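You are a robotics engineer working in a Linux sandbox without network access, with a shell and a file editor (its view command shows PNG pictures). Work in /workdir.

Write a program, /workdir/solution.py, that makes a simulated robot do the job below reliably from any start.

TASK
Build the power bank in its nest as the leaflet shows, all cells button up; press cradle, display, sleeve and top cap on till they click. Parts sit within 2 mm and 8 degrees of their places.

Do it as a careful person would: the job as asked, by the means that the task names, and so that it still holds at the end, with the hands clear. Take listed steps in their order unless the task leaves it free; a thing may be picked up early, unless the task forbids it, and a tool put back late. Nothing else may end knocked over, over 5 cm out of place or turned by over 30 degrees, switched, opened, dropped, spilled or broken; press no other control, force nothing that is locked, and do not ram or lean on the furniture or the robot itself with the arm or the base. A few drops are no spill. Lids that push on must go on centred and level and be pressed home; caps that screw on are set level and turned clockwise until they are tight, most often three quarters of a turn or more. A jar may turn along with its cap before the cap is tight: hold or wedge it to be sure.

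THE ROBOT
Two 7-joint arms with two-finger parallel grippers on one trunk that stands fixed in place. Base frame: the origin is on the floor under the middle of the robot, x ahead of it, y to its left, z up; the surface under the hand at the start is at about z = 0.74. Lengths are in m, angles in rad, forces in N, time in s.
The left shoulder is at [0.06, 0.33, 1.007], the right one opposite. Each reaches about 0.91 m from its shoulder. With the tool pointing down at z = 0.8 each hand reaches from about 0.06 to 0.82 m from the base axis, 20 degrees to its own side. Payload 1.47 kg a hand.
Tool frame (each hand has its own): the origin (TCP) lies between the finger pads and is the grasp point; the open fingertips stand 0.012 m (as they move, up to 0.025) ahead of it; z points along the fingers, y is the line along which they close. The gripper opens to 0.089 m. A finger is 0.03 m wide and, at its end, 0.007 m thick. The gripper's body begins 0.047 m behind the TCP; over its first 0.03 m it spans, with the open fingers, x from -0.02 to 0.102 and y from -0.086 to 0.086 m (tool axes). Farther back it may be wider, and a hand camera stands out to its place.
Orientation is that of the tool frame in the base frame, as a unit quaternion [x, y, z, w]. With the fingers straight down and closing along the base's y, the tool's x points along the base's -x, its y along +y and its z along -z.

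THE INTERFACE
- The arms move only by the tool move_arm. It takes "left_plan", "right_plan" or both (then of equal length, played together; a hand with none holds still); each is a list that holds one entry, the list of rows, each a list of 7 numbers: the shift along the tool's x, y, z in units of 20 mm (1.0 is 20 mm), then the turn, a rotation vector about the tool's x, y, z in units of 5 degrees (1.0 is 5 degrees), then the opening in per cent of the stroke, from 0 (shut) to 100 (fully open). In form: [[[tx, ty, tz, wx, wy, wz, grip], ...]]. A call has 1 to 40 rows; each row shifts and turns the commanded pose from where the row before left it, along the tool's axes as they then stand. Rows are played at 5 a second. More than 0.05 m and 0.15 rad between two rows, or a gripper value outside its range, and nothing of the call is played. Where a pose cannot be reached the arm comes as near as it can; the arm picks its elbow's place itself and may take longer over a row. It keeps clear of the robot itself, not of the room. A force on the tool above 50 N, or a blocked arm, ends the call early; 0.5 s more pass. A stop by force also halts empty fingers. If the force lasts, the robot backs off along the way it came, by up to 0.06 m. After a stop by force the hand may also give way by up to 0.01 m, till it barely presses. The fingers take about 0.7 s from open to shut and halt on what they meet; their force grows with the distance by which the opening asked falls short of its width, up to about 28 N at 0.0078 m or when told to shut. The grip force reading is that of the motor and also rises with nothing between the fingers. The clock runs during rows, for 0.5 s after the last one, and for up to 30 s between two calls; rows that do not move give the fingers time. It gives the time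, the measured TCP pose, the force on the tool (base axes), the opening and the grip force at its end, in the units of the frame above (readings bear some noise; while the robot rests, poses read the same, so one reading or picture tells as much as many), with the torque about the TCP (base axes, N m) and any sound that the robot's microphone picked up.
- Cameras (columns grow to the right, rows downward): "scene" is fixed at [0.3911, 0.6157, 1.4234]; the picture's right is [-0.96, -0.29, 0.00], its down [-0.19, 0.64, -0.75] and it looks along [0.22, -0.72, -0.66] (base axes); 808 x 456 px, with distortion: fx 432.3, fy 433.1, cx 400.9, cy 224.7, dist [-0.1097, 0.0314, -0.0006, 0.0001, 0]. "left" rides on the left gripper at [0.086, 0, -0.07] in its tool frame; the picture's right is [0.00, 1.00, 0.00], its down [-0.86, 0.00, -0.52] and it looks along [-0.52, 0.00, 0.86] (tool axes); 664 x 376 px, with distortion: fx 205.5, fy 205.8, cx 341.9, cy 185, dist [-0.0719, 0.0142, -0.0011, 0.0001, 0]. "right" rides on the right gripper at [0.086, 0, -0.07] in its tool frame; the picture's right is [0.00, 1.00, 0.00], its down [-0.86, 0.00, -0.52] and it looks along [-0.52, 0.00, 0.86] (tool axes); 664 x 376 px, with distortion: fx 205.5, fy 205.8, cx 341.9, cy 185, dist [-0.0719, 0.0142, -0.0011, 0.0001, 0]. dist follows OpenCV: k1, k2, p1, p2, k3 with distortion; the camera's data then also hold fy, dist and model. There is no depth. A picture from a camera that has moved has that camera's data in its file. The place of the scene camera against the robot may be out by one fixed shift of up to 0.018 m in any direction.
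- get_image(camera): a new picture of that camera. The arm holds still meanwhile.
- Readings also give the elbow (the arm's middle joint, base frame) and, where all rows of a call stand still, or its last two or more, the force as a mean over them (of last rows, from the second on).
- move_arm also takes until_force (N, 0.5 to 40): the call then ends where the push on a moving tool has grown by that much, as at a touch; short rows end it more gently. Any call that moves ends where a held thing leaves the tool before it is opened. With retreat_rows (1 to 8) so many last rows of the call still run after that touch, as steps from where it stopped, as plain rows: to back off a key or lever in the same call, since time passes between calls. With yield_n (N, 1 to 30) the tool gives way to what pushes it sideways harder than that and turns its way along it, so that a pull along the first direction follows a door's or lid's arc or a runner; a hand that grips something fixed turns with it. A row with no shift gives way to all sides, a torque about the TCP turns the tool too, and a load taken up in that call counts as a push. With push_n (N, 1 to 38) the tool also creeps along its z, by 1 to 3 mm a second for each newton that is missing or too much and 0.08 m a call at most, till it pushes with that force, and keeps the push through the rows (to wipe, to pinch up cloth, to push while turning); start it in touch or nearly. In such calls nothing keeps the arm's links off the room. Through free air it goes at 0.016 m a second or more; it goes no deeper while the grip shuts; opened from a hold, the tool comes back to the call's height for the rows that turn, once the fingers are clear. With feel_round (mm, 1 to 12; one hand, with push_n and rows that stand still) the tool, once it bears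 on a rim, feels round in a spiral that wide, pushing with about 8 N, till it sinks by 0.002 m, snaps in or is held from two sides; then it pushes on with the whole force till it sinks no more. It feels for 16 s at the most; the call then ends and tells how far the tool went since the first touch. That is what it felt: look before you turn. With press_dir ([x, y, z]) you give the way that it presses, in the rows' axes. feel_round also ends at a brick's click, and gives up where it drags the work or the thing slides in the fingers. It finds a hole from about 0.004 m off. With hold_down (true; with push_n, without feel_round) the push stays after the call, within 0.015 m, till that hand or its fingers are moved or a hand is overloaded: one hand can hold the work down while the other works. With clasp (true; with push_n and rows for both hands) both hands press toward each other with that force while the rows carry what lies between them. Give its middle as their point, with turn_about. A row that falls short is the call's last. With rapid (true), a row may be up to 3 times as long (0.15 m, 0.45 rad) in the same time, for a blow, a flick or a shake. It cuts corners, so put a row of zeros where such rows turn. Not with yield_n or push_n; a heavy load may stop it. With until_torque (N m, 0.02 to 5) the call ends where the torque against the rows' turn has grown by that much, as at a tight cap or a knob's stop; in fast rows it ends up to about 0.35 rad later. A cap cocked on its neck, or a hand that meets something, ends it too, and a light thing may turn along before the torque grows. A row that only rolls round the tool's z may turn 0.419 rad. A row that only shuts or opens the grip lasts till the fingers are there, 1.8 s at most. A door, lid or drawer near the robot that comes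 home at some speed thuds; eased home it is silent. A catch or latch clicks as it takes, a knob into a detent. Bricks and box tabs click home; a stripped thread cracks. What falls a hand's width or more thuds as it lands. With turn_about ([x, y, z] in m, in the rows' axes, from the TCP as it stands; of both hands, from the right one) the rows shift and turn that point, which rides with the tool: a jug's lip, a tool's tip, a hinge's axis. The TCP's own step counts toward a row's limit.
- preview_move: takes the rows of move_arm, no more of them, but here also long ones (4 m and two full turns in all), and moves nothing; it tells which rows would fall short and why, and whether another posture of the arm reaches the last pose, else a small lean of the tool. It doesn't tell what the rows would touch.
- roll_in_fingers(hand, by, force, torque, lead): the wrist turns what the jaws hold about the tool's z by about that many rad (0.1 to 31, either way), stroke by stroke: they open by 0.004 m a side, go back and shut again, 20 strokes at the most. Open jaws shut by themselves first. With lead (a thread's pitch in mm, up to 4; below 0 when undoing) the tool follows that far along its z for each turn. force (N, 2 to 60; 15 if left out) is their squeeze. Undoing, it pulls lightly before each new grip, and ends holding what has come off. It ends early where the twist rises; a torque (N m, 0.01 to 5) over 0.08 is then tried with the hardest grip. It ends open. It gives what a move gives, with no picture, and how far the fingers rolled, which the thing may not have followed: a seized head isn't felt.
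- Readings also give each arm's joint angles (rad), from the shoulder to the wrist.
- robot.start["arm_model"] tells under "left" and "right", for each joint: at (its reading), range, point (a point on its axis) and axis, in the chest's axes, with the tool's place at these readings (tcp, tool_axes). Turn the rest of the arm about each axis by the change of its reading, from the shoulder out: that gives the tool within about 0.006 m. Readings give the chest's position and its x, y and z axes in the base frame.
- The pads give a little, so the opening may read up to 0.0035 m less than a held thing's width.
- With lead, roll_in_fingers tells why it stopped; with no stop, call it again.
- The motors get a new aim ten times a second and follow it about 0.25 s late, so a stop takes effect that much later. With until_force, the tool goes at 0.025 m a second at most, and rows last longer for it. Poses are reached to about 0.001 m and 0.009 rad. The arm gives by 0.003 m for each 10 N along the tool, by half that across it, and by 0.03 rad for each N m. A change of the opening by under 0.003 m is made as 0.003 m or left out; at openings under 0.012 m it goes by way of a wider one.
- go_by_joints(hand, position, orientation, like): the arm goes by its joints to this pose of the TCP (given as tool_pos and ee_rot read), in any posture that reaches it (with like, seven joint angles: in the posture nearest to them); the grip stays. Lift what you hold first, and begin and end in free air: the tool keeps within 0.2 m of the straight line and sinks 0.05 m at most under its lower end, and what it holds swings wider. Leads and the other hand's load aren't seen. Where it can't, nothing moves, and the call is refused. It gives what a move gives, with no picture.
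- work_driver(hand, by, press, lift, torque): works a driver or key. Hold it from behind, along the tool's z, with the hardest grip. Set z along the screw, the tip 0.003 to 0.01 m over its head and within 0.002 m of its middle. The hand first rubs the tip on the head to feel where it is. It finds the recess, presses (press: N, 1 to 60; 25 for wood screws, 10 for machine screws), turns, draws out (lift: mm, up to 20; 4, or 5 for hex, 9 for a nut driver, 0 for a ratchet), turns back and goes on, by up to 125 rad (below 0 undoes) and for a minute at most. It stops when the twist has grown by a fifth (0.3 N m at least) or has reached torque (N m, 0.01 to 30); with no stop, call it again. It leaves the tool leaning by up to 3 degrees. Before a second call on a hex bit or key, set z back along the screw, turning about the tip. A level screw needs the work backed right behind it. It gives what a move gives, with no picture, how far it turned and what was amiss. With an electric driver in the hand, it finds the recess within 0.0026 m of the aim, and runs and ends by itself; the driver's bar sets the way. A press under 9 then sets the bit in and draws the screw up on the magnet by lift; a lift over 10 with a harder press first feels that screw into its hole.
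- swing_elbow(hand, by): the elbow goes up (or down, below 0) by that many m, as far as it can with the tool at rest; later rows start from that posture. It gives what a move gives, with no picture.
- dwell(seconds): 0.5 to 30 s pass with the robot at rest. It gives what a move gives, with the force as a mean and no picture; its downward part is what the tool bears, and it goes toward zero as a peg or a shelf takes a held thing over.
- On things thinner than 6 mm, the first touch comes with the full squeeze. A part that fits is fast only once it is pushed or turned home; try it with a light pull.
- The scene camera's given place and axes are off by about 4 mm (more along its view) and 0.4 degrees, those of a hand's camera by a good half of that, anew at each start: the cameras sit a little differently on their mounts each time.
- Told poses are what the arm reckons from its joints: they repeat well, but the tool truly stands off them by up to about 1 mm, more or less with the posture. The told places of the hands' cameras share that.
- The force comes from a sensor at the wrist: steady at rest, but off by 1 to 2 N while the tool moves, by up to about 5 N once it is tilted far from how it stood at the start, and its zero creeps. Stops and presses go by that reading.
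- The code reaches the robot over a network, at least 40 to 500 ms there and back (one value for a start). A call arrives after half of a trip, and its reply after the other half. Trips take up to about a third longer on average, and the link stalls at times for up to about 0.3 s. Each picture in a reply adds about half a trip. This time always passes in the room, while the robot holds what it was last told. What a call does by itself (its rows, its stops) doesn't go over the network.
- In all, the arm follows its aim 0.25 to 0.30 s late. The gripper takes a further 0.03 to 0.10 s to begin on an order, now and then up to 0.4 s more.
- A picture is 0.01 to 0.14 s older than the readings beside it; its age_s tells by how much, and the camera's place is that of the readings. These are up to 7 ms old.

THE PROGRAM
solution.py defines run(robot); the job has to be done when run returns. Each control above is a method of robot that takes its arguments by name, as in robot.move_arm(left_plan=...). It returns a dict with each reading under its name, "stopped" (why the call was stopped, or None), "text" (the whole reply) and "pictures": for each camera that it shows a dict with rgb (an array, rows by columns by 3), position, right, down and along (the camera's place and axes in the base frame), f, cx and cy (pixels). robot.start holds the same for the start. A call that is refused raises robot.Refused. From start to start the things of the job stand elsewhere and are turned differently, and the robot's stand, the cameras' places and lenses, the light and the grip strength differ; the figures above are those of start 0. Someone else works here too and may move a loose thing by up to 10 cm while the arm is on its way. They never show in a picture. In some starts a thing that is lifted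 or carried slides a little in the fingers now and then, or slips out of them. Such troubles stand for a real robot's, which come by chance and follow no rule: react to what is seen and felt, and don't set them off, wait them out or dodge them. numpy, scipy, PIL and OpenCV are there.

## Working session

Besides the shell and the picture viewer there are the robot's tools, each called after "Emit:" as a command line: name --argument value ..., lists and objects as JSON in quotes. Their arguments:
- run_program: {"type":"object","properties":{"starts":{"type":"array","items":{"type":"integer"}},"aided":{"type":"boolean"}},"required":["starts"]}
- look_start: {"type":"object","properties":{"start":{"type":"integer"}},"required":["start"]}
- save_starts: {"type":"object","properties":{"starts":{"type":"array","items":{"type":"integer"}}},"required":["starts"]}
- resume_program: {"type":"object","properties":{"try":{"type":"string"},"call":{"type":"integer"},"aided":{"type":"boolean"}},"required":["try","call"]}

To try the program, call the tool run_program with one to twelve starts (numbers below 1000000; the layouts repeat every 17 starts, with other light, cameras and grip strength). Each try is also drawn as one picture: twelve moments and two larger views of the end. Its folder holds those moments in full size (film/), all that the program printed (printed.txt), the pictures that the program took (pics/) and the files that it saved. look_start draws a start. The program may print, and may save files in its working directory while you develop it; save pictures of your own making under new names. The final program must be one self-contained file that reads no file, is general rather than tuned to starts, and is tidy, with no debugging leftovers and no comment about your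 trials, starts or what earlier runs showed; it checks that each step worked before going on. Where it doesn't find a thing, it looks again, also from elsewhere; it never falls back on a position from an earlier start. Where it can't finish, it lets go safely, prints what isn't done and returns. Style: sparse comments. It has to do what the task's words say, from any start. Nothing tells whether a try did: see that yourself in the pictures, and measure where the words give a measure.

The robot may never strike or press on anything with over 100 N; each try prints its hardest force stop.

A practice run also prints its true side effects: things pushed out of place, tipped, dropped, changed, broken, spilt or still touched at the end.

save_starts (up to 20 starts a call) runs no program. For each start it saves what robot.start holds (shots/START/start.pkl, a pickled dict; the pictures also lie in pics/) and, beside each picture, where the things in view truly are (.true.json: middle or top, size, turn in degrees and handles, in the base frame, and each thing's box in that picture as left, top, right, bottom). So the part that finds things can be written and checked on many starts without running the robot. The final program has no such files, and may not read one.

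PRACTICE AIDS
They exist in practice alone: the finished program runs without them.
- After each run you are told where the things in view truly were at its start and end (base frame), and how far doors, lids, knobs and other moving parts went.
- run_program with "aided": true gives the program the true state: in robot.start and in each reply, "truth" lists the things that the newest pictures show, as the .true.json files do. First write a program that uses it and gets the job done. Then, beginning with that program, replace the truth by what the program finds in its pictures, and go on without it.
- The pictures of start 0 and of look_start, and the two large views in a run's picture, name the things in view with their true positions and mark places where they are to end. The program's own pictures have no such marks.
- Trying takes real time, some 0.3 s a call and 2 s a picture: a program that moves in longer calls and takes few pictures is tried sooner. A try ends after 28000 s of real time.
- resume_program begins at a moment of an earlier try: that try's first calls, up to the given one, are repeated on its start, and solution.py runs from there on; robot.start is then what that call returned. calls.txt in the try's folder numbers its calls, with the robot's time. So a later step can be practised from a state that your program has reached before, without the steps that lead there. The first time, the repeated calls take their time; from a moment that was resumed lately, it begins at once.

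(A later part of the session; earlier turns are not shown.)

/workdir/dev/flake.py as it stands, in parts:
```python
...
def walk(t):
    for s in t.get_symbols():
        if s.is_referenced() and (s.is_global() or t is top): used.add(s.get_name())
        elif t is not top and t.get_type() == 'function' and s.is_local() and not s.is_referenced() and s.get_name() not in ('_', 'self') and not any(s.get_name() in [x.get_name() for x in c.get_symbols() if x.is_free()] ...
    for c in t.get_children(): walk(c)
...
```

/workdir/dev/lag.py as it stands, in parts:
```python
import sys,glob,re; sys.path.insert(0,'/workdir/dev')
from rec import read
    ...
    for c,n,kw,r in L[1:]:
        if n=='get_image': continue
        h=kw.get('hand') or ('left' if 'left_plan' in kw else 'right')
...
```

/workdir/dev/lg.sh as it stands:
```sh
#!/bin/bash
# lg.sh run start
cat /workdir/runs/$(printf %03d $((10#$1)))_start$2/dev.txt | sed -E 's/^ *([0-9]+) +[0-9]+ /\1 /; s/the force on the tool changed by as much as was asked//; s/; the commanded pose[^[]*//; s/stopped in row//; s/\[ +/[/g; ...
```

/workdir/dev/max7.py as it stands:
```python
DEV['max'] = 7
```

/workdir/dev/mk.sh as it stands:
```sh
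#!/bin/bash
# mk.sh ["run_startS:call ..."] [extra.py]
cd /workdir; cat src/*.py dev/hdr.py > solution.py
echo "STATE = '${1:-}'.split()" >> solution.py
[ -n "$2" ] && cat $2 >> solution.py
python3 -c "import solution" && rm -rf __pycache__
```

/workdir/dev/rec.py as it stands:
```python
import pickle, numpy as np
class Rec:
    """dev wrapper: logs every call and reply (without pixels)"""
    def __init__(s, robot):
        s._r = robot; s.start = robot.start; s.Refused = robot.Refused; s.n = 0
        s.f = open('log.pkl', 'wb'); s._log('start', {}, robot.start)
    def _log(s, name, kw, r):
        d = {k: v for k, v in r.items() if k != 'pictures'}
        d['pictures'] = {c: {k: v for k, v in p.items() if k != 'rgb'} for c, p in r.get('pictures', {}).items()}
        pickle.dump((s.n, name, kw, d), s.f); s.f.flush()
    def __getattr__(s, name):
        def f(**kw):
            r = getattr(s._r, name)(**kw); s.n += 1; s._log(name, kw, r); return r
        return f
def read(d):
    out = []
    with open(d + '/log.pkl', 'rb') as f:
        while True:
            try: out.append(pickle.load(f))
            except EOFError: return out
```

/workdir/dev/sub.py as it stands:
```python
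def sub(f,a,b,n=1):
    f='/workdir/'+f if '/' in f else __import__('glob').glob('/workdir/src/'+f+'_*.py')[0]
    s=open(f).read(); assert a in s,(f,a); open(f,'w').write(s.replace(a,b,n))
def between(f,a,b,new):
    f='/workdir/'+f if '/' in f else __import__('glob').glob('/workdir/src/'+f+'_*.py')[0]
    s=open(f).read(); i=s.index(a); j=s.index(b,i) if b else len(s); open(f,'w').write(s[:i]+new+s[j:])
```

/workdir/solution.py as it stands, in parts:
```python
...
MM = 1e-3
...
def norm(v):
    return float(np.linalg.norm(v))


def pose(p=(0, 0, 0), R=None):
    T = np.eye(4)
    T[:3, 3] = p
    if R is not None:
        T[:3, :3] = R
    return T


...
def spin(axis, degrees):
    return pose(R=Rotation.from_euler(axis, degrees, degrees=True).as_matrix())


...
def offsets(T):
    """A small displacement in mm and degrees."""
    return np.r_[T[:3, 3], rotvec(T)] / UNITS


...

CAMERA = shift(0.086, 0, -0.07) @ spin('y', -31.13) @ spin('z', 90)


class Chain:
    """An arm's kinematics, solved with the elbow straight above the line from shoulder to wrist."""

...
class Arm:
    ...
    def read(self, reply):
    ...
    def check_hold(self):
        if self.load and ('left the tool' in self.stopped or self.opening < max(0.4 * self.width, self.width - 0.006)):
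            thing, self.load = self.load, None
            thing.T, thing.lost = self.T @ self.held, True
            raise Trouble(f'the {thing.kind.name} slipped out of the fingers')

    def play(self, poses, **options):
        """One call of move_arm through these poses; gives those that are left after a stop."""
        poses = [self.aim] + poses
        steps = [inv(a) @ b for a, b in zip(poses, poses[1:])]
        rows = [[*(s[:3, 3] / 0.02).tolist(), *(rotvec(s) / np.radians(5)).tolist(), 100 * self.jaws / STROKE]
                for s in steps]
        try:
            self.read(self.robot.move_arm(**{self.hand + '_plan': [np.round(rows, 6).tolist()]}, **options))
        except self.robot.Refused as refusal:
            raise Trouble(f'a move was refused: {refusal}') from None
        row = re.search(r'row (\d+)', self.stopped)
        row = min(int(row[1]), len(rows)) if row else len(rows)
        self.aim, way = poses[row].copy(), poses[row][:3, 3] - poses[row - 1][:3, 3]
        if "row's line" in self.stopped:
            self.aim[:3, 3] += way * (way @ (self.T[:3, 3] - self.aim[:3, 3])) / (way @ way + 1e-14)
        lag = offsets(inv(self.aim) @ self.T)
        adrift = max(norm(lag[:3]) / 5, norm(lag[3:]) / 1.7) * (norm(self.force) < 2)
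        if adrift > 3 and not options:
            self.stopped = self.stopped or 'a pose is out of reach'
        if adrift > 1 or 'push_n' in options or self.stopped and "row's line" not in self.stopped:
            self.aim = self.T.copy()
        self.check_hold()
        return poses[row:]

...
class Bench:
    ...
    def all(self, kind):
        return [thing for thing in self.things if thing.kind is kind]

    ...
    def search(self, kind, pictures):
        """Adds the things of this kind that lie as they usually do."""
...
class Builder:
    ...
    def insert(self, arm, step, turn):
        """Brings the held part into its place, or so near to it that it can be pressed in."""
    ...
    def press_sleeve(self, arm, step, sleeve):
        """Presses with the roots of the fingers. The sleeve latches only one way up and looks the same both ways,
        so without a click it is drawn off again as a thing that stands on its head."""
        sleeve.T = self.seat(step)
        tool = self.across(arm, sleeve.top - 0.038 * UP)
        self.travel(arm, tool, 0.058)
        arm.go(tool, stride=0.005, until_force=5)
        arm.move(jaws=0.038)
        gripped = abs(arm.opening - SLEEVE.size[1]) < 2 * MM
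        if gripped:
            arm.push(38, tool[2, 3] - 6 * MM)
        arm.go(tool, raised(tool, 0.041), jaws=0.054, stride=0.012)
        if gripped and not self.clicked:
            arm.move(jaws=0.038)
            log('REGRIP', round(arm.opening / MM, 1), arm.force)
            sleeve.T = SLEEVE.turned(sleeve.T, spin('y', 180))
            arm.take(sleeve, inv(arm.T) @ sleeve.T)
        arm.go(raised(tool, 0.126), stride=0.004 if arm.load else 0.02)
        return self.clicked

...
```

```bash
cd /workdir; sed -i "s/        if n=='get_image': continue/        if n=='get_image' or 'left_tool_pos' not in r: continue/" dev/lag.py; python3 dev/lag.py
```

```text
7972 [ 0.5   0.9   1.47 19.52 76.14]
[-0.22  1.37 -2.01] ([0.0, -0.8, 4.8], '', '/031_start51', 307)
[-0.12  0.85 -2.07] ([0.8, -0.6, 4.5], '', '/031_start51', 325)
[-1.09 -0.82 -1.88] ([0.7, 0.2, 3.2], '', '/031_start51', 441)
[ 2.48 -1.39 -1.24] ([-3.9, 0.4, 5.1], '', '/031_start51', 503)
[-2.34  3.   -2.56] ([1.5, -2.9, 4.7], '', '/031_start51', 510)
[-2.02  1.79 -3.  ] ([1.4, -3.1, 4.4], '', '/031_start51', 583)
[-1.17 -2.18 -2.54] ([0.8, 3.4, 2.5], '', '/031_start52', 120)
[ 2.91  4.55 -2.17] ([-3.5, -2.6, 5.2], '', '/031_start52', 144)
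[-0.94 -0.37 -1.81] ([0.3, 2.3, 3.4], '', '/031_start52', 277)
[-0.16 -0.88 -2.74] ([0.4, 0.4, 3.7], '', '/031_start54', 301)
[ 0.1 -0.   0.1] ([0.1, 0.1, 0.9], 'stopped in row 2 (left hand): it sank and bears again, or is', '/031_start54', 401)
[ 0.03 -0.17 -1.31] ([1.5, 1.0, 0.0], 'stopped in row 2 (right hand): it sank and bears again, or i', '/031_start54', 448)
[ 0.48 -0.48  0.07] ([1.6, 2.8, -0.1], 'stopped in row 2 (right hand): it sank and bears again, or i', '/031_start54', 486)
[1.18 0.75 0.06] ([-0.9, -1.1, 2.7], '', '/031_start55', 183)
[-1.01  2.75 -1.82] ([-1.3, -2.3, 5.2], '', '/031_start55', 220)
[ 0.42 -0.12 -3.14] ([-2.7, 0.4, 5.5], '', '/031_start55', 258)
[-1.62  1.24 -2.96] ([0.9, -1.6, 3.9], '', '/031_start55', 342)
[-1.03  2.61 -1.65] ([0.6, -3.4, 4.4], '', '/031_start55', 349)
[-0.6   1.71 -1.26] ([0.0, -1.1, 4.7], '', '/031_start55', 356)
[-0.54  1.2  -1.47] ([-0.4, -1.2, 3.9], '', '/031_start55', 363)
[-0.32 -0.43  0.48] ([0.1, 0.7, 0.3], 'stopped in row 2 (right hand): it sank and bears again, or i', '/031_start56', 169)
[-0.42 -0.25 -2.74] ([0.1, -1.9, 3.8], '', '/031_start56', 423)
[-1.26 -0.4  -1.79] ([3.1, 0.6, 3.6], '', '/031_start58', 159)
[-0.51  0.12  0.11] ([0.1, -0.8, 1.0], 'stopped in row 2 (left hand): it sank and bears again, or is', '/031_start58', 325)
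[-0.1 -0.2 -0. ] ([-0.3, 0.1, 0.4], 'stopped in row 2 (right hand): it sank and bears again, or i', '/031_start58', 421)
[ 1.67  1.94 -2.8 ] ([-1.2, -0.4, 4.2], '', '/031_start58', 506)
[-2.63 -0.62 -3.25] ([5.5, -1.4, 3.9], '', '/031_start62', 56)
[-0.54 -2.82 -1.81] ([0.9, 4.1, 2.3], '', '/031_start62', 118)
[-1.86  3.3  -2.55] ([0.4, -3.1, 5.4], '', '/031_start62', 139)
[ 0.17 -0.44 -2.66] ([-2.9, 0.4, 4.4], '', '/031_start62', 159)
[ 0.52  2.12 -3.03] ([-1.9, -1.7, 4.8], '', '/031_start62', 268)
[-1.18 -0.94 -3.26] ([-0.1, 0.4, 4.4], '', '/031_start62', 339)
[-0.1  0.2 -0. ] ([-0.6, -0.3, 0.3], 'stopped in row 2 (left hand): it sank and bears again, or is', '/031_start62', 385)
[0.1 0.  0. ] ([-0.2, -0.1, 1.0], 'stopped in row 2 (right hand): it sank and bears again, or i', '/031_start62', 433)
[-0.42 -1.29 -0.28] ([1.3, 1.6, 0.0], 'stopped in row 2 (right hand): it sank and bears again, or i', '/031_start62', 457)
[-1.35  3.43 -0.61] ([-1.7, -4.0, 4.6], '', '/031_start63', 201)
[-0.69  0.18 -0.64] ([0.5, -0.2, 0.8], 'stopped in row 2 (right hand): it sank and bears again, or i', '/031_start64', 159)
[-0.1  -0.73 -2.15] ([0.4, 0.1, 2.5], '', '/031_start64', 548)
[-0.49 -1.13 -1.05] ([0.2, 0.3, 2.3], '', '/031_start64', 606)
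[-0.22  0.53 -1.22] ([1.8, -0.4, 0.8], 'stopped in row 2 (left hand): it sank and bears again, or is', '/031_start64', 642)
```

```bash
cd /workdir; cat > /tmp/e.py <<'E'
import sys; sys.path.insert(0,'/workdir/dev')
from sub import *
between('e',"        lag = offsets(inv(self.aim) @ self.T)\n","        self.check_hold()\n        return poses[row:]",
"""        lag = offsets(inv(self.aim) @ self.T) * (norm(self.force) < 2)
        if max(norm(lag[:3]) / 15, norm(lag[3:]) / 5) > 1 and not options:
            self.stopped = self.stopped or 'a pose is out of reach'
        if 'push_n' in options:
            self.aim = pose(-GIVE * self.force) @ self.T
        elif max(norm(lag[:3]), norm(lag[3:])) > 1.9 or self.stopped and "row's line" not in self.stopped:
            self.aim = self.T.copy()
""")
sub('e',"spin('z', 90)\n\n\nclass Chain","spin('z', 90)\nGIVE = 0.5 * MM  # for each newton\n\n\nclass Chain")
sub('h',"SLEEVE.size[1]) < 2 * MM","SLEEVE.size[1]) < 3.5 * MM")
E
python3 /tmp/e.py; cat > dev/clean.py <<'E'
import ast, glob, re
src = ''.join(open(f).read() for f in sorted(glob.glob('/workdir/src/*.py')))
lines = src.split('\n'); drop = set()
def is_log(n):
    if isinstance(n, ast.For): return all(map(is_log, n.body))
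    if not (isinstance(n, ast.Expr) and isinstance(n.value, ast.Call)): return False
    f = n.value.func
    return isinstance(f, ast.Name) and f.id == 'log' or isinstance(f, ast.Attribute) and isinstance(f.value, ast.Name) and f.value.id == 'log'
for n in ast.walk(ast.parse(src)):
    if is_log(n): drop |= set(range(n.lineno - 1, n.end_lineno))
out = '\n'.join(l for i, l in enumerate(lines) if i not in drop)
assert not re.search(r'(?<![\w.])log\b', out); ast.parse(out)
open('/workdir/solution.py', 'w').write(out)
print(len(out.split('\n')), 'lines; longest', max(map(len, out.split('\n'))))
E
python3 dev/clean.py; python3 dev/flake.py solution.py; dev/mk.sh "" dev/max7.py; cp -r src dev/src_v7
```

```text
2056 lines; longest 128
unused local lid z
unused local lid shade
unused local band z0
unused local band inner
unused local band z1
unused local band shade
unused local circle x
unused local circle y
unused local genexpr .0
unused local moved x
unused local moved y
unused local moved z
unused local rack_faces tube
unused local finger_faces y
unused local finger_faces layers
unused local linkage_faces link
unused local genexpr .0
unused local genexpr .0
unused local colour shade
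unused local genexpr .0
unused local genexpr .0
unused local fit cover
unused local genexpr .0
unused local genexpr .0
unused local genexpr .0
unused local genexpr .0
unused local genexpr .0
unused local genexpr .0
unused local genexpr .0
unused local merged T
unused local nearest thing
unused local __init__ face
unused local without others
unused local genexpr .0
unused local genexpr .0
unused local genexpr .0
unused local genexpr .0
unused local genexpr .0
unused local genexpr .0
unused local __init__ middle
unused local __init__ side
unused local genexpr .0
unused local genexpr .0
unused local ceiling carried
unused local all kind
unused local around point
unused local outline_guesses turn
unused local outline_guesses middle
unused local genexpr .0
unused local genexpr .0
unused local genexpr .0
unused local genexpr .0
unused local examine random
unused local examine scatter
unused local genexpr .0
unused local genexpr .0
unused local genexpr .0
unused local genexpr .0
unused local holds cost
unused local holds tool
unused local genexpr .0
unused local gripper_boxes tip
unused local genexpr .0
unused local genexpr .0
unused local genexpr .0
unused local genexpr .0
unused local ranked widths
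unused local genexpr .0
unused local genexpr .0
unused local takings cost
unused local takings squeeze
unused local takings opening
unused local genexpr .0
unused local genexpr .0
unused local genexpr .0
unused local free_places middle
unused local genexpr .0
unused local free_stands others
unused local genexpr .0
unused local genexpr .0
unused local genexpr .0
unused local genexpr .0
unused local genexpr .0
unused local observe pictures
unused local observe leeway
unused local observe pivot
unused local observe near
unused local genexpr .0
unused local genexpr .0
unused local put_aside hold
unused local genexpr .0
unused local genexpr .0
unused local genexpr .0
unused local genexpr .0
unused local genexpr .0
unused local genexpr .0
undefined ['self']
unused ['run']
unused methods []
unused attrs set()
```

```bash
cd /workdir; cat > dev/flake.py <<'E'
import ast, sys, builtins
src = open(sys.argv[1]).read(); tree = ast.parse(src)
def names(n, ctx): return {x.id for x in ast.walk(n) if isinstance(x, ast.Name) and isinstance(x.ctx, ctx)}
top = set()
for n in tree.body:
    if isinstance(n, (ast.FunctionDef, ast.ClassDef)): top.add(n.name)
    elif isinstance(n, (ast.Import, ast.ImportFrom)): top |= {(a.asname or a.name) for a in n.names}
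    elif isinstance(n, ast.Assign): top |= set().union(*(names(t, ast.Store) for t in n.targets))
funcs = [f for n in tree.body for f in ([n] if isinstance(n, ast.FunctionDef) else [g for g in n.body if isinstance(g, ast.FunctionDef)] if isinstance(n, ast.ClassDef) else [])]
for f in funcs:
    loc = names(f, ast.Store) | {a.arg for a in ast.walk(f) if isinstance(a, ast.arg)} | {g.name for g in ast.walk(f) if isinstance(g, ast.FunctionDef) and g is not f} | {h.name for h in ast.walk(f) if isinstance(h, ast.ExceptHandler) and h.name}
    used = names(f, ast.Load)
    if loc - used - {'_', 'self'}: print('unused local', f.name, loc - used - {'_', 'self'})
    if used - loc - top - set(dir(builtins)): print('UNDEFINED', f.name, used - loc - top - set(dir(builtins)))
print('unused', sorted(top - names(tree, ast.Load)))
attrs = {n.attr for n in ast.walk(tree) if isinstance(n, ast.Attribute) and isinstance(n.ctx, ast.Load)}
print('unused methods', [f.name for c in tree.body if isinstance(c, ast.ClassDef) for f in c.body if isinstance(f, ast.FunctionDef) and f.name not in attrs and f.name[0] != '_'])
print('unused attrs', {n.attr for n in ast.walk(tree) if isinstance(n, ast.Attribute) and isinstance(n.ctx, ast.Store)} - attrs)
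E
cat src/*.py > /tmp/all.py; python3 dev/flake.py /tmp/all.py | grep -v "{'log'}"
```

```text
unused []
unused methods []
unused attrs set()
```

Emit:
run_program --starts '[68,69,70,71,72,73,74,75,76,77,79,80]' --aided true

```text
start 68: the program ran to its end; ended at 756 s after 471 calls; force stops 0; side effects: none; picture: runs/032_start68/film.png
truly, at the start (base frame, m): contact plate middle [0.545, 0.095, 0.755], turned -90.0 degrees; lithium cell middle [0.636, -0.116, 0.778], turned -35.0 degrees; lithium cell middle [0.765, -0.083, 0.778], turned 90.0 degrees; lithium cell middle [0.702, -0.06, 0.778], turned 75.0 degrees; lithium cell middle [0.727, -0.321, 0.778], turned -96.0 degrees; lithium cell middle [0.611, -0.195, 0.778], turned 100.0 degrees; lithium cell middle [0.675, -0.224, 0.778], turned -164.0 degrees; lithium cell middle [0.777, -0.048, 0.778], turned -34.0 degrees; lithium cell middle [0.688, -0.343, 0.778], turned 12.0 degrees; cell spacer middle [0.702, 0.056, 0.756], turned 105.0 degrees; contact bar middle [0.535, 0.22, 0.758], turned -90.0 degrees; contact bar middle [0.58, 0.22, 0.758], turned -90.0 degrees; charging board middle [0.65, 0.22, 0.76], turned -90.0 degrees; power button cap middle [0.786, 0.185, 0.751], turned -137.0 degrees; cell cradle middle [0.62, 0.095, 0.76], turned -90.0 degrees; charge display middle [0.626, 0.318, 0.745], turned 22.0 degrees
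truly, at the end (base frame, m): cell cradle middle [0.621, -0.035, 0.77], turned -90.0 degrees; charge display middle [0.621, -0.041, 0.838], turned 89.0 degrees; metal sleeve middle [0.621, -0.035, 0.797], turned 90.0 degrees; top cap middle [0.621, -0.035, 0.841], turned -90.0 degrees
the cell was missed; looking again
the power bank is built

start 69: the program ran to its end; ended at 723 s after 468 calls; force stops 0; side effects: none; picture: runs/032_start69/film.png
truly, at the start (base frame, m): contact plate middle [0.495, 0.145, 0.755], turned -90.0 degrees; lithium cell middle [0.621, -0.125, 0.778], turned 166.0 degrees; lithium cell middle [0.732, 0.035, 0.778], turned -177.0 degrees; lithium cell middle [0.568, -0.186, 0.778], turned -28.0 degrees; lithium cell middle [0.73, -0.246, 0.778], turned 179.0 degrees; lithium cell middle [0.729, -0.12, 0.778], turned 6.0 degrees; lithium cell middle [0.621, -0.05, 0.778], turned 30.0 degrees; lithium cell middle [0.61, -0.183, 0.778], turned 137.0 degrees; lithium cell middle [0.685, -0.253, 0.778], turned 20.0 degrees; cell spacer middle [0.671, 0.054, 0.756], turned -60.0 degrees; contact bar middle [0.485, 0.27, 0.758], turned -90.0 degrees; contact bar middle [0.53, 0.27, 0.758], turned -90.0 degrees; charging board middle [0.6, 0.27, 0.76], turned -90.0 degrees; cell cradle middle [0.65, 0.159, 0.76], turned 111.0 degrees; charge display middle [0.652, 0.362, 0.749], turned -114.0 degrees; metal sleeve middle [0.505, -0.218, 0.769], turned -68.0 degrees
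truly, at the end (base frame, m): charging board middle [0.57, 0.016, 0.837], turned -90.0 degrees; charge display middle [0.57, 0.01, 0.838], turned 90.0 degrees; metal sleeve middle [0.57, 0.016, 0.797], turned 90.0 degrees; top cap middle [0.57, 0.016, 0.841], turned -90.0 degrees
the power bank is built

start 70: the program ran to its end; ended at 1237 s after 618 calls; force stops 0; side effects: none; picture: runs/032_start70/film.png
truly, at the start (base frame, m): contact plate middle [0.495, 0.145, 0.755], turned -90.0 degrees; lithium cell middle [0.692, -0.018, 0.778], turned 59.0 degrees; lithium cell middle [0.638, -0.025, 0.778], turned -165.0 degrees; lithium cell middle [0.739, 0.033, 0.778], turned 79.0 degrees; lithium cell middle [0.655, -0.304, 0.778], turned 73.0 degrees; lithium cell middle [0.652, 0.022, 0.778], turned -6.0 degrees; lithium cell middle [0.578, -0.098, 0.778], turned -131.0 degrees; lithium cell middle [0.564, -0.142, 0.778], turned -80.0 degrees; lithium cell middle [0.698, -0.239, 0.778], turned -132.0 degrees; cell spacer middle [0.682, 0.112, 0.756], turned -171.0 degrees; contact bar middle [0.485, 0.27, 0.758], turned -90.0 degrees; contact bar middle [0.53, 0.27, 0.758], turned -90.0 degrees; charging board middle [0.6, 0.27, 0.76], turned -90.0 degrees; power button cap middle [0.7, 0.188, 0.751], turned -147.0 degrees; cell cradle middle [0.57, 0.145, 0.76], turned -90.0 degrees; charge display middle [0.555, 0.347, 0.751], turned -56.0 degrees
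truly, at the end (base frame, m): cell spacer middle [0.57, 0.016, 0.825], turned 90.0 degrees; charging board middle [0.57, 0.016, 0.837], turned -90.0 degrees; power button cap middle [0.57, -0.013, 0.838], turned 169.0 degrees; charge display middle [0.57, 0.01, 0.838], turned -90.0 degrees; metal sleeve middle [0.57, 0.015, 0.797], turned 90.0 degrees; top cap middle [0.57, 0.015, 0.841], turned -90.0 degrees
the contact plate does not go in; looking again
the cell slipped out of the fingers; looking again
the power bank is built

start 71: the program ran to its end; ended at 751 s after 458 calls; force stops 0; side effects: none; picture: runs/032_start71/film.png
truly, at the start (base frame, m): contact plate middle [0.495, 0.095, 0.755], turned -90.0 degrees; lithium cell middle [0.571, 0.04, 0.778], turned -30.0 degrees; lithium cell middle [0.548, 0.088, 0.778], turned -88.0 degrees; lithium cell middle [0.699, 0.077, 0.778], turned -116.0 degrees; lithium cell middle [0.622, -0.334, 0.778], turned 42.0 degrees; lithium cell middle [0.69, 0.004, 0.778], turned 117.0 degrees; lithium cell middle [0.564, -0.166, 0.778], turned 149.0 degrees; lithium cell middle [0.614, -0.187, 0.778], turned 80.0 degrees; lithium cell middle [0.581, -0.42, 0.749], turned 177.0 degrees; cell spacer middle [0.65, 0.095, 0.756], turned -90.0 degrees; contact bar middle [0.485, 0.22, 0.758], turned -90.0 degrees; contact bar middle [0.53, 0.22, 0.758], turned -90.0 degrees; charging board middle [0.6, 0.22, 0.76], turned -90.0 degrees; power button cap middle [0.723, 0.01, 0.751], turned 56.0 degrees; cell cradle middle [0.68, -0.083, 0.76], turned 179.0 degrees; charge display middle [0.718, 0.318, 0.745], turned 83.0 degrees
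truly, at the end (base frame, m): lithium cell middle [0.56, -0.004, 0.791], turned -30.0 degrees; lithium cell middle [0.58, -0.004, 0.791], turned -86.0 degrees; lithium cell middle [0.58, -0.044, 0.791], turned -67.0 degrees; lithium cell middle [0.581, -0.313, 0.755], turned 0.0 degrees; lithium cell middle [0.56, -0.024, 0.791], turned 157.0 degrees; lithium cell middle [0.58, -0.024, 0.791], turned 106.0 degrees; lithium cell middle [0.56, -0.044, 0.791], turned 164.0 degrees; lithium cell middle [0.581, -0.42, 0.749], turned 177.0 degrees; cell spacer middle [0.65, 0.095, 0.756], turned -90.0 degrees; contact bar middle [0.485, 0.22, 0.758], turned -90.0 degrees; contact bar middle [0.53, 0.22, 0.758], turned -90.0 degrees; charging board middle [0.6, 0.22, 0.76], turned -90.0 degrees; power button cap middle [0.734, -0.035, 0.751], turned 107.0 degrees; cell cradle middle [0.57, -0.034, 0.77], turned -90.0 degrees; charge display middle [0.718, 0.318, 0.745], turned 83.0 degrees; metal sleeve middle [0.45, -0.187, 0.769], turned -139.0 degrees
the cell slipped out of the fingers; looking again
the cell slipped out of the fingers; looking again
the cell slipped out of the fingers; looking again
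the cell is not to be seen in its place; looking again
the cell is not to be seen in its place; looking again
the cell is not to be seen in its place; looking again
the cell is not to be seen in its place; looking again
stopped: RuntimeError('enough')
not done: cell, cell, cell, spacer, contact bar, contact bar, charging board, display, button, sleeve, top cap

start 72: the program ran to its end; ended at 709 s after 421 calls; force stops 0; side effects: none; picture: runs/032_start72/film.png
truly, at the start (base frame, m): contact plate middle [0.545, 0.045, 0.755], turned -90.0 degrees; lithium cell middle [0.775, -0.095, 0.778], turned 146.0 degrees; lithium cell middle [0.761, -0.001, 0.778], turned -5.0 degrees; lithium cell middle [0.786, -0.193, 0.778], turned -55.0 degrees; lithium cell middle [0.692, -0.359, 0.778], turned 8.0 degrees; lithium cell middle [0.753, -0.134, 0.778], turned 126.0 degrees; lithium cell middle [0.623, -0.222, 0.778], turned 160.0 degrees; lithium cell middle [0.718, -0.127, 0.778], turned 13.0 degrees; lithium cell middle [0.606, -0.321, 0.778], turned -102.0 degrees; cell spacer middle [0.747, 0.129, 0.756], turned -40.0 degrees; contact bar middle [0.535, 0.17, 0.758], turned -90.0 degrees; contact bar middle [0.58, 0.17, 0.758], turned -90.0 degrees; charging board middle [0.65, 0.17, 0.76], turned -90.0 degrees; power button cap middle [0.688, -0.081, 0.751], turned 153.0 degrees; cell cradle middle [0.642, 0.059, 0.76], turned 158.0 degrees; charge display middle [0.646, 0.236, 0.751], turned 112.0 degrees
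truly, at the end (base frame, m): lithium cell middle [0.63, -0.115, 0.791], turned -43.0 degrees; lithium cell middle [0.61, -0.115, 0.791], turned -65.0 degrees; cell spacer middle [0.62, -0.084, 0.825], turned -90.0 degrees; charging board middle [0.62, -0.085, 0.837], turned -90.0 degrees; cell cradle middle [0.62, -0.084, 0.77], turned 90.0 degrees; charge display middle [0.62, -0.091, 0.838], turned 90.0 degrees; metal sleeve middle [0.62, -0.084, 0.797], turned 90.0 degrees; top cap middle [0.62, -0.084, 0.841], turned -89.0 degrees
the power bank is built

start 73: the program ran to its end; ended at 839 s after 477 calls; force stops 0; side effects: none; picture: runs/032_start73/film.png
truly, at the start (base frame, m): contact plate middle [0.495, 0.145, 0.755], turned -90.0 degrees; lithium cell middle [0.629, 0.067, 0.778], turned -111.0 degrees; lithium cell middle [0.655, 0.01, 0.778], turned 27.0 degrees; lithium cell middle [0.578, -0.192, 0.778], turned 16.0 degrees; lithium cell middle [0.595, -0.284, 0.778], turned 51.0 degrees; lithium cell middle [0.621, -0.038, 0.778], turned -157.0 degrees; lithium cell middle [0.721, 0.029, 0.778], turned 168.0 degrees; lithium cell middle [0.734, -0.133, 0.778], turned -132.0 degrees; lithium cell middle [0.701, -0.251, 0.778], turned -141.0 degrees; cell spacer middle [0.654, 0.119, 0.756], turned -8.0 degrees; contact bar middle [0.485, 0.27, 0.758], turned -90.0 degrees; contact bar middle [0.53, 0.27, 0.758], turned -90.0 degrees; charging board middle [0.6, 0.27, 0.76], turned -90.0 degrees; power button cap middle [0.7, 0.206, 0.751], turned 96.0 degrees; cell cradle middle [0.57, 0.145, 0.76], turned -90.0 degrees; charge display middle [0.724, 0.284, 0.751], turned 171.0 degrees
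truly, at the end (base frame, m): cell spacer middle [0.57, 0.015, 0.825], turned -90.0 degrees; charging board middle [0.57, 0.015, 0.837], turned -90.0 degrees; power button cap middle [0.57, -0.014, 0.838], turned 51.0 degrees; charge display middle [0.57, 0.009, 0.838], turned 90.0 degrees; metal sleeve middle [0.57, 0.015, 0.797], turned 91.0 degrees; top cap middle [0.57, 0.015, 0.841], turned -89.0 degrees
the power bank is built

start 74: the program ran to its end; ended at 645 s after 410 calls; force stops 0; side effects: none; picture: runs/032_start74/film.png
truly, at the start (base frame, m): contact plate middle [0.495, 0.195, 0.755], turned -90.0 degrees; lithium cell middle [0.698, 0.216, 0.778], turned -67.0 degrees; lithium cell middle [0.715, 0.063, 0.778], turned -131.0 degrees; lithium cell middle [0.59, -0.033, 0.778], turned 87.0 degrees; lithium cell middle [0.614, -0.232, 0.778], turned -30.0 degrees; lithium cell middle [0.677, 0.022, 0.778], turned 168.0 degrees; lithium cell middle [0.723, -0.009, 0.778], turned -115.0 degrees; lithium cell middle [0.578, -0.08, 0.778], turned 116.0 degrees; lithium cell middle [0.658, -0.255, 0.778], turned 108.0 degrees; cell spacer middle [0.651, 0.136, 0.756], turned 93.0 degrees; contact bar middle [0.485, 0.32, 0.758], turned -90.0 degrees; contact bar middle [0.53, 0.32, 0.758], turned -90.0 degrees; charging board middle [0.6, 0.32, 0.76], turned -90.0 degrees; power button cap middle [0.695, 0.126, 0.751], turned -64.0 degrees; cell cradle middle [0.57, 0.195, 0.76], turned -90.0 degrees; charge display middle [0.651, 0.319, 0.751], turned -166.0 degrees
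truly, at the end (base frame, m): lithium cell middle [0.56, 0.034, 0.791], turned 10.0 degrees; lithium cell middle [0.58, 0.034, 0.791], turned 156.0 degrees; cell spacer middle [0.57, 0.065, 0.825], turned 89.0 degrees; charging board middle [0.57, 0.065, 0.837], turned -91.0 degrees; cell cradle middle [0.57, 0.065, 0.77], turned -91.0 degrees; metal sleeve middle [0.57, 0.065, 0.797], turned 89.0 degrees; top cap middle [0.57, 0.065, 0.841], turned -91.0 degrees
the power bank is built

start 75: the program ran to its end; ended at 852 s after 518 calls; force stops 0; side effects: none; picture: runs/032_start75/film.png
truly, at the start (base frame, m): contact plate middle [0.495, 0.195, 0.755], turned -90.0 degrees; lithium cell middle [0.682, 0.147, 0.778], turned -170.0 degrees; lithium cell middle [0.608, -0.038, 0.778], turned 54.0 degrees; lithium cell middle [0.589, -0.134, 0.778], turned 159.0 degrees; lithium cell middle [0.584, -0.18, 0.778], turned 116.0 degrees; lithium cell middle [0.7, 0.183, 0.778], turned 116.0 degrees; lithium cell middle [0.737, -0.041, 0.778], turned -132.0 degrees; lithium cell middle [0.619, -0.009, 0.778], turned 18.0 degrees; lithium cell middle [0.719, -0.256, 0.778], turned 4.0 degrees; cell spacer middle [0.613, 0.215, 0.756], turned -32.0 degrees; contact bar middle [0.485, 0.32, 0.758], turned -90.0 degrees; contact bar middle [0.53, 0.32, 0.758], turned -90.0 degrees; charging board middle [0.6, 0.32, 0.76], turned -90.0 degrees; power button cap middle [0.617, 0.107, 0.751], turned -55.0 degrees; cell cradle middle [0.696, 0.073, 0.76], turned 7.0 degrees; charge display middle [0.641, 0.4, 0.751], turned -166.0 degrees
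truly, at the end (base frame, m): cell spacer middle [0.57, 0.065, 0.825], turned -91.0 degrees; charging board middle [0.57, 0.066, 0.837], turned -91.0 degrees; power button cap middle [0.569, 0.037, 0.838], turned -146.0 degrees; charge display middle [0.57, 0.06, 0.838], turned 89.0 degrees; metal sleeve middle [0.57, 0.065, 0.797], turned 89.0 degrees; top cap middle [0.574, 0.065, 0.841], turned -91.0 degrees
the right arm was stopped: stopped (right hand): the arm was blocked (forearm on something outside); the commanded pose is now the measured one; looking again
the right arm was stopped: stopped (right hand): the arm was blocked; the commanded pose is now the measured one; looking again
the right arm was stopped: stopped (right hand): the arm was blocked; the commanded pose is now the measured one; looking again
the right arm was stopped: stopped (right hand): the arm was blocked; the commanded pose is now the measured one; looking again
the right arm was stopped: stopped (right hand): the arm was blocked (forearm on something outside); the commanded pose is now the measured one; looking again
the power bank is built

start 76: the program ran to its end; ended at 789 s after 454 calls; force stops 0; side effects: none; picture: runs/032_start76/film.png
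truly, at the start (base frame, m): contact plate middle [0.545, 0.095, 0.755], turned -90.0 degrees; lithium cell middle [0.786, -0.137, 0.778], turned 116.0 degrees; lithium cell middle [0.789, -0.183, 0.778], turned -142.0 degrees; lithium cell middle [0.644, -0.201, 0.778], turned -144.0 degrees; lithium cell middle [0.7, -0.261, 0.778], turned -90.0 degrees; lithium cell middle [0.632, -0.158, 0.778], turned 171.0 degrees; lithium cell middle [0.709, -0.096, 0.778], turned 75.0 degrees; lithium cell middle [0.775, -0.038, 0.778], turned -56.0 degrees; lithium cell middle [0.663, -0.362, 0.778], turned 7.0 degrees; cell spacer middle [0.738, 0.039, 0.756], turned 45.0 degrees; contact bar middle [0.535, 0.22, 0.758], turned -90.0 degrees; contact bar middle [0.58, 0.22, 0.758], turned -90.0 degrees; charging board middle [0.65, 0.22, 0.76], turned -90.0 degrees; power button cap middle [0.646, -0.103, 0.751], turned -88.0 degrees; cell cradle middle [0.644, 0.074, 0.76], turned 70.0 degrees; charge display middle [0.759, 0.29, 0.751], turned 44.0 degrees
truly, at the end (base frame, m): lithium cell middle [0.609, -0.046, 0.791], turned 159.0 degrees; lithium cell middle [0.609, -0.066, 0.791], turned -91.0 degrees; cell spacer middle [0.62, -0.035, 0.825], turned 90.0 degrees; charging board middle [0.62, -0.035, 0.837], turned -90.0 degrees; cell cradle middle [0.62, -0.035, 0.77], turned 90.0 degrees; charge display middle [0.62, -0.041, 0.838], turned 89.0 degrees; metal sleeve middle [0.62, -0.035, 0.797], turned 90.0 degrees; top cap middle [0.62, -0.035, 0.841], turned -90.0 degrees
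the contact plate slipped out of the fingers; looking again
the power bank is built

start 77: the program ran to its end; ended at 794 s after 501 calls; force stops 0; side effects: none; picture: runs/032_start77/film.png
truly, at the start (base frame, m): contact plate middle [0.495, 0.095, 0.755], turned -90.0 degrees; lithium cell middle [0.602, -0.176, 0.778], turned 123.0 degrees; lithium cell middle [0.566, -0.253, 0.778], turned -76.0 degrees; lithium cell middle [0.654, -0.034, 0.778], turned 113.0 degrees; lithium cell middle [0.596, -0.291, 0.778], turned 165.0 degrees; lithium cell middle [0.717, 0.073, 0.778], turned 141.0 degrees; lithium cell middle [0.626, -0.246, 0.778], turned -157.0 degrees; lithium cell middle [0.7, -0.027, 0.778], turned -41.0 degrees; lithium cell middle [0.706, -0.338, 0.778], turned -69.0 degrees; cell spacer middle [0.654, 0.077, 0.756], turned 101.0 degrees; contact bar middle [0.485, 0.22, 0.758], turned -90.0 degrees; contact bar middle [0.53, 0.22, 0.758], turned -90.0 degrees; charging board middle [0.6, 0.22, 0.76], turned -90.0 degrees; power button cap middle [0.657, 0.0, 0.751], turned 58.0 degrees; cell cradle middle [0.549, 0.117, 0.76], turned -90.0 degrees; charge display middle [0.565, 0.31, 0.749], turned -136.0 degrees
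truly, at the end (base frame, m): charging board middle [0.57, -0.035, 0.837], turned -90.0 degrees; charge display middle [0.57, -0.041, 0.838], turned 90.0 degrees; metal sleeve middle [0.57, -0.035, 0.797], turned 90.0 degrees; top cap middle [0.57, -0.035, 0.841], turned -90.0 degrees
the contact plate was missed; looking again
the cell was missed; looking again
the power bank is built

start 79: the program ran to its end; ended at 794 s after 502 calls; force stops 0; side effects: none; picture: runs/032_start79/film.png
truly, at the start (base frame, m): contact plate middle [0.495, 0.095, 0.755], turned -90.0 degrees; lithium cell middle [0.698, -0.074, 0.778], turned -65.0 degrees; lithium cell middle [0.67, -0.027, 0.778], turned 118.0 degrees; lithium cell middle [0.564, -0.251, 0.778], turned -117.0 degrees; lithium cell middle [0.642, -0.335, 0.778], turned 79.0 degrees; lithium cell middle [0.692, 0.016, 0.778], turned 20.0 degrees; lithium cell middle [0.643, -0.07, 0.778], turned -130.0 degrees; lithium cell middle [0.717, -0.03, 0.778], turned -160.0 degrees; lithium cell middle [0.606, -0.32, 0.778], turned -101.0 degrees; cell spacer middle [0.69, 0.087, 0.756], turned 170.0 degrees; contact bar middle [0.485, 0.22, 0.758], turned -90.0 degrees; contact bar middle [0.53, 0.22, 0.758], turned -90.0 degrees; charging board middle [0.6, 0.22, 0.76], turned -90.0 degrees; power button cap middle [0.617, -0.009, 0.751], turned -63.0 degrees; cell cradle middle [0.589, 0.123, 0.76], turned 108.0 degrees; charge display middle [0.704, 0.222, 0.751], turned 148.0 degrees
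truly, at the end (base frame, m): metal sleeve middle [0.57, -0.035, 0.797], turned 90.0 degrees; top cap middle [0.57, -0.035, 0.841], turned -89.0 degrees
the cell was missed; looking again
the power bank is built

start 80: the program ran to its end; ended at 677 s after 438 calls; force stops 0; side effects: none; picture: runs/032_start80/film.png
truly, at the start (base frame, m): contact plate middle [0.495, 0.145, 0.755], turned -90.0 degrees; lithium cell middle [0.556, -0.083, 0.778], turned -123.0 degrees; lithium cell middle [0.762, -0.024, 0.77], turned -13.0 degrees; lithium cell middle [0.574, -0.139, 0.778], turned 155.0 degrees; lithium cell middle [0.687, -0.26, 0.778], turned 178.0 degrees; lithium cell middle [0.688, 0.074, 0.778], turned -128.0 degrees; lithium cell middle [0.638, -0.04, 0.778], turned 47.0 degrees; lithium cell middle [0.738, 0.045, 0.778], turned -179.0 degrees; lithium cell middle [0.598, -0.268, 0.778], turned -55.0 degrees; cell spacer middle [0.701, 0.184, 0.756], turned -36.0 degrees; contact bar middle [0.485, 0.27, 0.758], turned -90.0 degrees; contact bar middle [0.53, 0.27, 0.758], turned -90.0 degrees; charging board middle [0.6, 0.27, 0.76], turned -90.0 degrees; cell cradle middle [0.57, 0.145, 0.76], turned -90.0 degrees; charge display middle [0.655, 0.281, 0.751], turned -173.0 degrees; metal sleeve middle [0.37, -0.023, 0.763], turned 7.0 degrees
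truly, at the end (base frame, m): contact plate middle [0.57, 0.015, 0.757], turned -90.0 degrees; lithium cell middle [0.559, 0.045, 0.791], turned 57.0 degrees; lithium cell middle [0.56, 0.004, 0.791], turned -132.0 degrees; cell spacer middle [0.57, 0.015, 0.825], turned -89.0 degrees; contact bar middle [0.56, 0.015, 0.828], turned -89.0 degrees; charging board middle [0.57, 0.015, 0.837], turned -89.0 degrees; power button cap middle [0.57, -0.014, 0.838], turned 113.0 degrees; cell cradle middle [0.57, 0.015, 0.77], turned -90.0 degrees; charge display middle [0.57, 0.009, 0.838], turned 91.0 degrees; metal sleeve middle [0.57, 0.015, 0.797], turned 91.0 degrees; top cap middle [0.57, 0.015, 0.841], turned -89.0 degrees
the power bank is built
```

```bash
cd /workdir; W=150 dev/lg.sh 32 75 | tail -42
```

```text
447 in hand sleeve [0.69 0.66 -0.28 -0.31 -0.28 -0.31 0.54 0.52] [-0.73 0.32 -0.69 -0.3 0.59 0.36]
451 offered 0.63 [-0.28 -1.1 0.56 -0.57 0.83 0.59] [-0.5 0.9 -1.4]
453 offered 0.61 [0.06 0.24 -0.24 0.1 -0.13 -0.1] [0.1 1. -1.4]
455 gripped 46.8 [0.46 -0.17 -0.8] [-0.2 1. -0.4]
455 taken True [-0.2 1. -0.4]
457 received 0.65 [-0.27 -0.13 0.56 0.15 -0.07 -0.24]
464 in hand sleeve [0.6 0.57 0.57 0.54 0.54 0.52 0.51 0.49] [-0.15 0.06 0.09 -0.25 0.1 0.09]
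464 track spacer 0.46 [0.07 0.92 -0. -0.21] [-0.05 1.17 -0.5]
466 in hand sleeve [0.61 0.58 0.58 0.56 0.56 0.53 0.52 0.5] [0.12 -0.02 -0.05 0.01 0.01 0.01]
467 lower [-0.21 0.19 1.] [0. 0.2 -0.3]
468 push [570.53 64.9 3.8] 0.3 [-1.7 0.4 5.4] 0 
469 push [570.33 64.8 3.7] 0.3 [-0.7 0.9 10.1] 0 
470 push [570.43 64.8 3.6] 0.4 [-1. 1.1 15.5] 0 
471 push [570.43 64.7 3.5] 0.4 [-0.3 0.7 19.2] 0 
477 push [570.73 65.6 5.66] 0.2 [-1.1 1.3 5.3] 0 
478 push [570.83 65.5 5.56] 0.2 [-2.4 1.3 10.7] 0 
479 push [570.83 65.5 5.46] 0.1 [-2.7 2. 16.4] 0 
480 push [570.83 65.5 5.36] 0.2 [-3.3 2.5 21.6] 0 
481 >>> heard: snap
481 push [570.23 65.5 4.46] 0.3 [-1.1 1.3 25.] 1 
484 == STEP 17 top cap cpu 75
484 grasp left direct 1.5 [-0. 0. 29.05] 8 47
489 sight top cap 0.63 [-0.05 -0.83 1.06 0.24 -0.74 -0.58] [434.35 -138.63 753.26] 8.3 2
491 last look 0.61 [-0.31 0.09 0.01 0.32 0.39 0.06]
493 gripped 46.8 [0.4 0.07 -0.5] [0.1 0.6 0.2]
498 in hand top cap [0.5 0.48 0.48 0.46 0.46 0.43 0.43 0.4] [0.11 0.06 0.1 0.75 -0.42 0.19]
498 track spacer 0.46 [-0.04 -0.42 0.04 -0.18] [-0.09 0.75 -0.68]
500 lower [0.12 -0.9 3.81] [0.3 -0.7 0.6]
501 FEEL [-3.48 -0.9 3.31] [1.9 0.2 0.4] : it sank and bears again, or is held from
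504 in hand top cap [0.55 0.52 0.51 0.49 0.49 0.47 0.45 0.46] [-0.01 0.04 0.04 0.27 0.14 0.08]
504 track spacer 0.44 [0.03 -0.29 0.04 0.15] [-0.06 0.46 -0.53]
506 lower [1.39 -0.42 5.07] [0.4 0.3 0.6]
507 FEEL [1.59 -0.72 1.07] [1.8 0.1 4.2] 
508 push [573.63 64.6 3.97] 1.1 [0.9 0.4 9.] 0 
509 push [573.43 64.6 3.87] 1.2 [1.4 0.9 13.9] 0 
510 push [573.43 64.7 3.87] 1.2 [1.4 0.6 18.6] 0 
511 push [573.63 64.6 3.77] 1.2 [-0.2 0.9 24.1] 0 
512 push [573.93 64.8 3.77] 1.2 [-1.1 1.2 29.5] 0 
513 push [573.83 64.8 3.17] 1.0 [2.1 -0.7 32.3] 0 
514 push [573.53 64.7 -0.13] 1.0 [1.5 -0.3 33.9] 0 
516 >>> heard: snap
518 END cpu 79
```

```bash
cd /workdir; W=130 dev/lg.sh 32 71 | awk '$1>170' | grep -v "in hand\|last look" | head -70
```

```text
172 gripped 18.1 [-0.42 0.01 0.42] [-0.1 -0.1 -0.2]
177 track base 0.67 [0.19 -0.04 -0. -0.08] [-0.33 -0.14 -0.04]
180 lower [0.09 0.26 13.88] [0. 0. -0.5]
182 track base 0.7 [-0.01 -0.3 0.02 -0.04] [-0.34 -0.44 -0.08]
182 inspect cell 0.72 [0.13 0.04 -0.05 0.06 0.09 -0.] 0.6
182 == STEP 5 cell cpu 40
182 grasp right direct 0.6 [-0. -0. 77.2] 0 18
185 sight cell 0.77 [0.38 0.03 -0.03 0. 0. -0.] [564.06 -165.54 778.32] 0.0 1
189 gripped 18.1 [0.33 0.1 -0.3] [-0.1 -0.3 0.3]
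194 track base 0.72 [-0.21 0.33 -0.01 0.14] [-0.54 -0.11 0.06]
197 lower [0.13 0.02 15.51] [-0.1 -0.3 -0.4]
199 track base 0.76 [-0.17 -0.19 0.05 -0.14] [-0.71 -0.3 -0.08]
199 inspect cell 0.68 [0.31 -0.09 -0.11 0.26 0.39 -0.] 0.58
199 == STEP 6 cell cpu 41
199 grasp right direct 0.5 [0. -0. 77.2] 0 18
202 sight cell 0.75 [0.54 -0.28 -0.02 0. 0. -0.] [614.01 -186.4 778.33] 0.0 1
206 gripped 18.1 [-0.16 -0.16 0.2] [0. 0.1 -0.1]
211 track base 0.76 [0.36 0.12 0.04 -0.11] [-0.35 -0.18 -0.19]
214 lower [-0.28 -0.31 13.98] [0. 0. -0.5]
216 track base 0.74 [0.45 0.04 0.08 -0.03] [0.1 -0.14 -0.22]
216 inspect cell 0.76 [0.05 -0.04 -0.17 0.05 0.28 -0.] 0.63
216 == STEP 7 cell cpu 42
216 grasp left direct 1.0 [0. -0. 77.2] 0 18
221 sight cell 0.79 [0.75 -0.61 -0.03 0. -0. 0.] [699.2 77.25 778.33] 0.0 1
225 gripped 18.1 [0.25 0.41 -0.05] [0.4 0.3 0.7]
227 TROUBLE the cell slipped out of the fingers
259 HUNT cell True 0.58 [706.4 -29.24 754.98] 89 [705.5 -29.62 754.78] 90.0
265 HUNT button True 0.69 [733.22 -35.01 749.82] 171 [734.02 -35.51 750.75] 0.0
265 == STEP 7 cell cpu 77
265 grasp right direct 0.5 [-0. 0. 77.2] 0 18
268 sight cell 0.76 [0.59 0.14 -0.03 0. -0. -0.] [622.27 -333.36 778.33] 0.0 1
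272 gripped 18.1 [-0.57 0.32 0.] [0.1 0.1 0.1]
275 >>> heard: thud
275 TROUBLE the cell slipped out of the fingers
309 HUNT cell True 0.51 [490.48 -140.29 754.78] 90 [490.48 -141.13 754.78] 90.0
309 == STEP 7 cell cpu 102
309 grasp right STAGE 15.1 [-8. 16.81 32.6] 0 65
312 sight cell 0.43 [-2.72 0. 0.47 -0. 1.05 -0.] [492.05 -139.63 754.78] 90.0 1
314 BOTH 0.52 [3.12 0.08 -0.25 -0.17 -1.61 -0.]
318 gripped 65.2 [-0.05 0.36 -0.44] [-0.2 0.3 -0.1]
325 set down [0.19 -0.07 -0.04] [-0.1 0. 0.]
326 == STEP 7 cell cpu 131
326 grasp right direct 3.7 [22.3 0. 0.2] 0 18
326 grasp left direct 0.8 [-0. -0. 77.2] 0 18
331 sight cell 0.6 [-0.46 -0.03 0.13 -0.03 1.8 0.] [705.6 -29.57 755.35] 88.2 2
335 gripped 18.1 [0.22 0.24 0.02] [-0.3 0.1 0.]
343 offered 0.49 [0.16 -0.39 0.08 -0.43 0.2 0.] [-0.2 -1.5 3.9]
345 offered 0.57 [-0.16 -0.36 0.56 -0.08 0.04 0.] [0.2 -1. 3.8]
347 gripped 18.4 [0.06 0.32 0.33] [0.1 -1.1 4.1]
347 taken True [0.1 -1.1 4.1]
349 received 0.61 [-0.57 -0.15 -0.57 0.47 0.52 -0.]
356 track base 0.73 [-0.47 0.13 0.01 0.01] [-0.38 -0. -0.21]
359 lower [-0.16 0. 14.79] [0. 0.5 0.4]
361 track base 0.76 [-0.14 -0.2 0.09 -0.28] [-0.52 -0.2 -0.48]
361 inspect cell 0.56 [-0.79 -0.18 0.02 0.68 -0.59 0.] 0.0
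363 track base 0.75 [0.09 0.01 0.11 0.16] [-0.43 -0.19 -0.33]
363 inspect cell 0.55 [-0.44 0.23 0.59 0.39 -0.15 0.] 0.0
363 TROUBLE the cell is not to be seen in its place
389 == STEP 7 cell cpu 157
392 track base 0.8 [0.14 0.02 0.12 -0.14] [-0.29 -0.17 -0.47]
392 inspect cell 0.69 [-0.15 0.46 -0.79 -0.29 -0.03 -0.] 0.0
394 track base 0.8 [0.01 -0.01 0.18 -0.] [-0.28 -0.18 -0.47]
394 inspect cell 0.69 [-0.1 0.46 -1.01 -0.15 0.12 0.] 0.0
394 TROUBLE the cell is not to be seen in its place
420 == STEP 7 cell cpu 161
423 track base 0.71 [-0.15 0.08 0.04 0.11] [-0.43 -0.1 -0.35]
423 inspect cell 0.57 [-0.66 0.27 -0.03 0.07 -0.86 0.] 0.0
425 track base 0.71 [-0.08 -0.01 0.11 0.01] [-0.51 -0.11 -0.34]
425 inspect cell 0.58 [-0.68 0.31 -0.23 0.14 -0.83 0.] 0.0
425 TROUBLE the cell is not to be seen in its place
```

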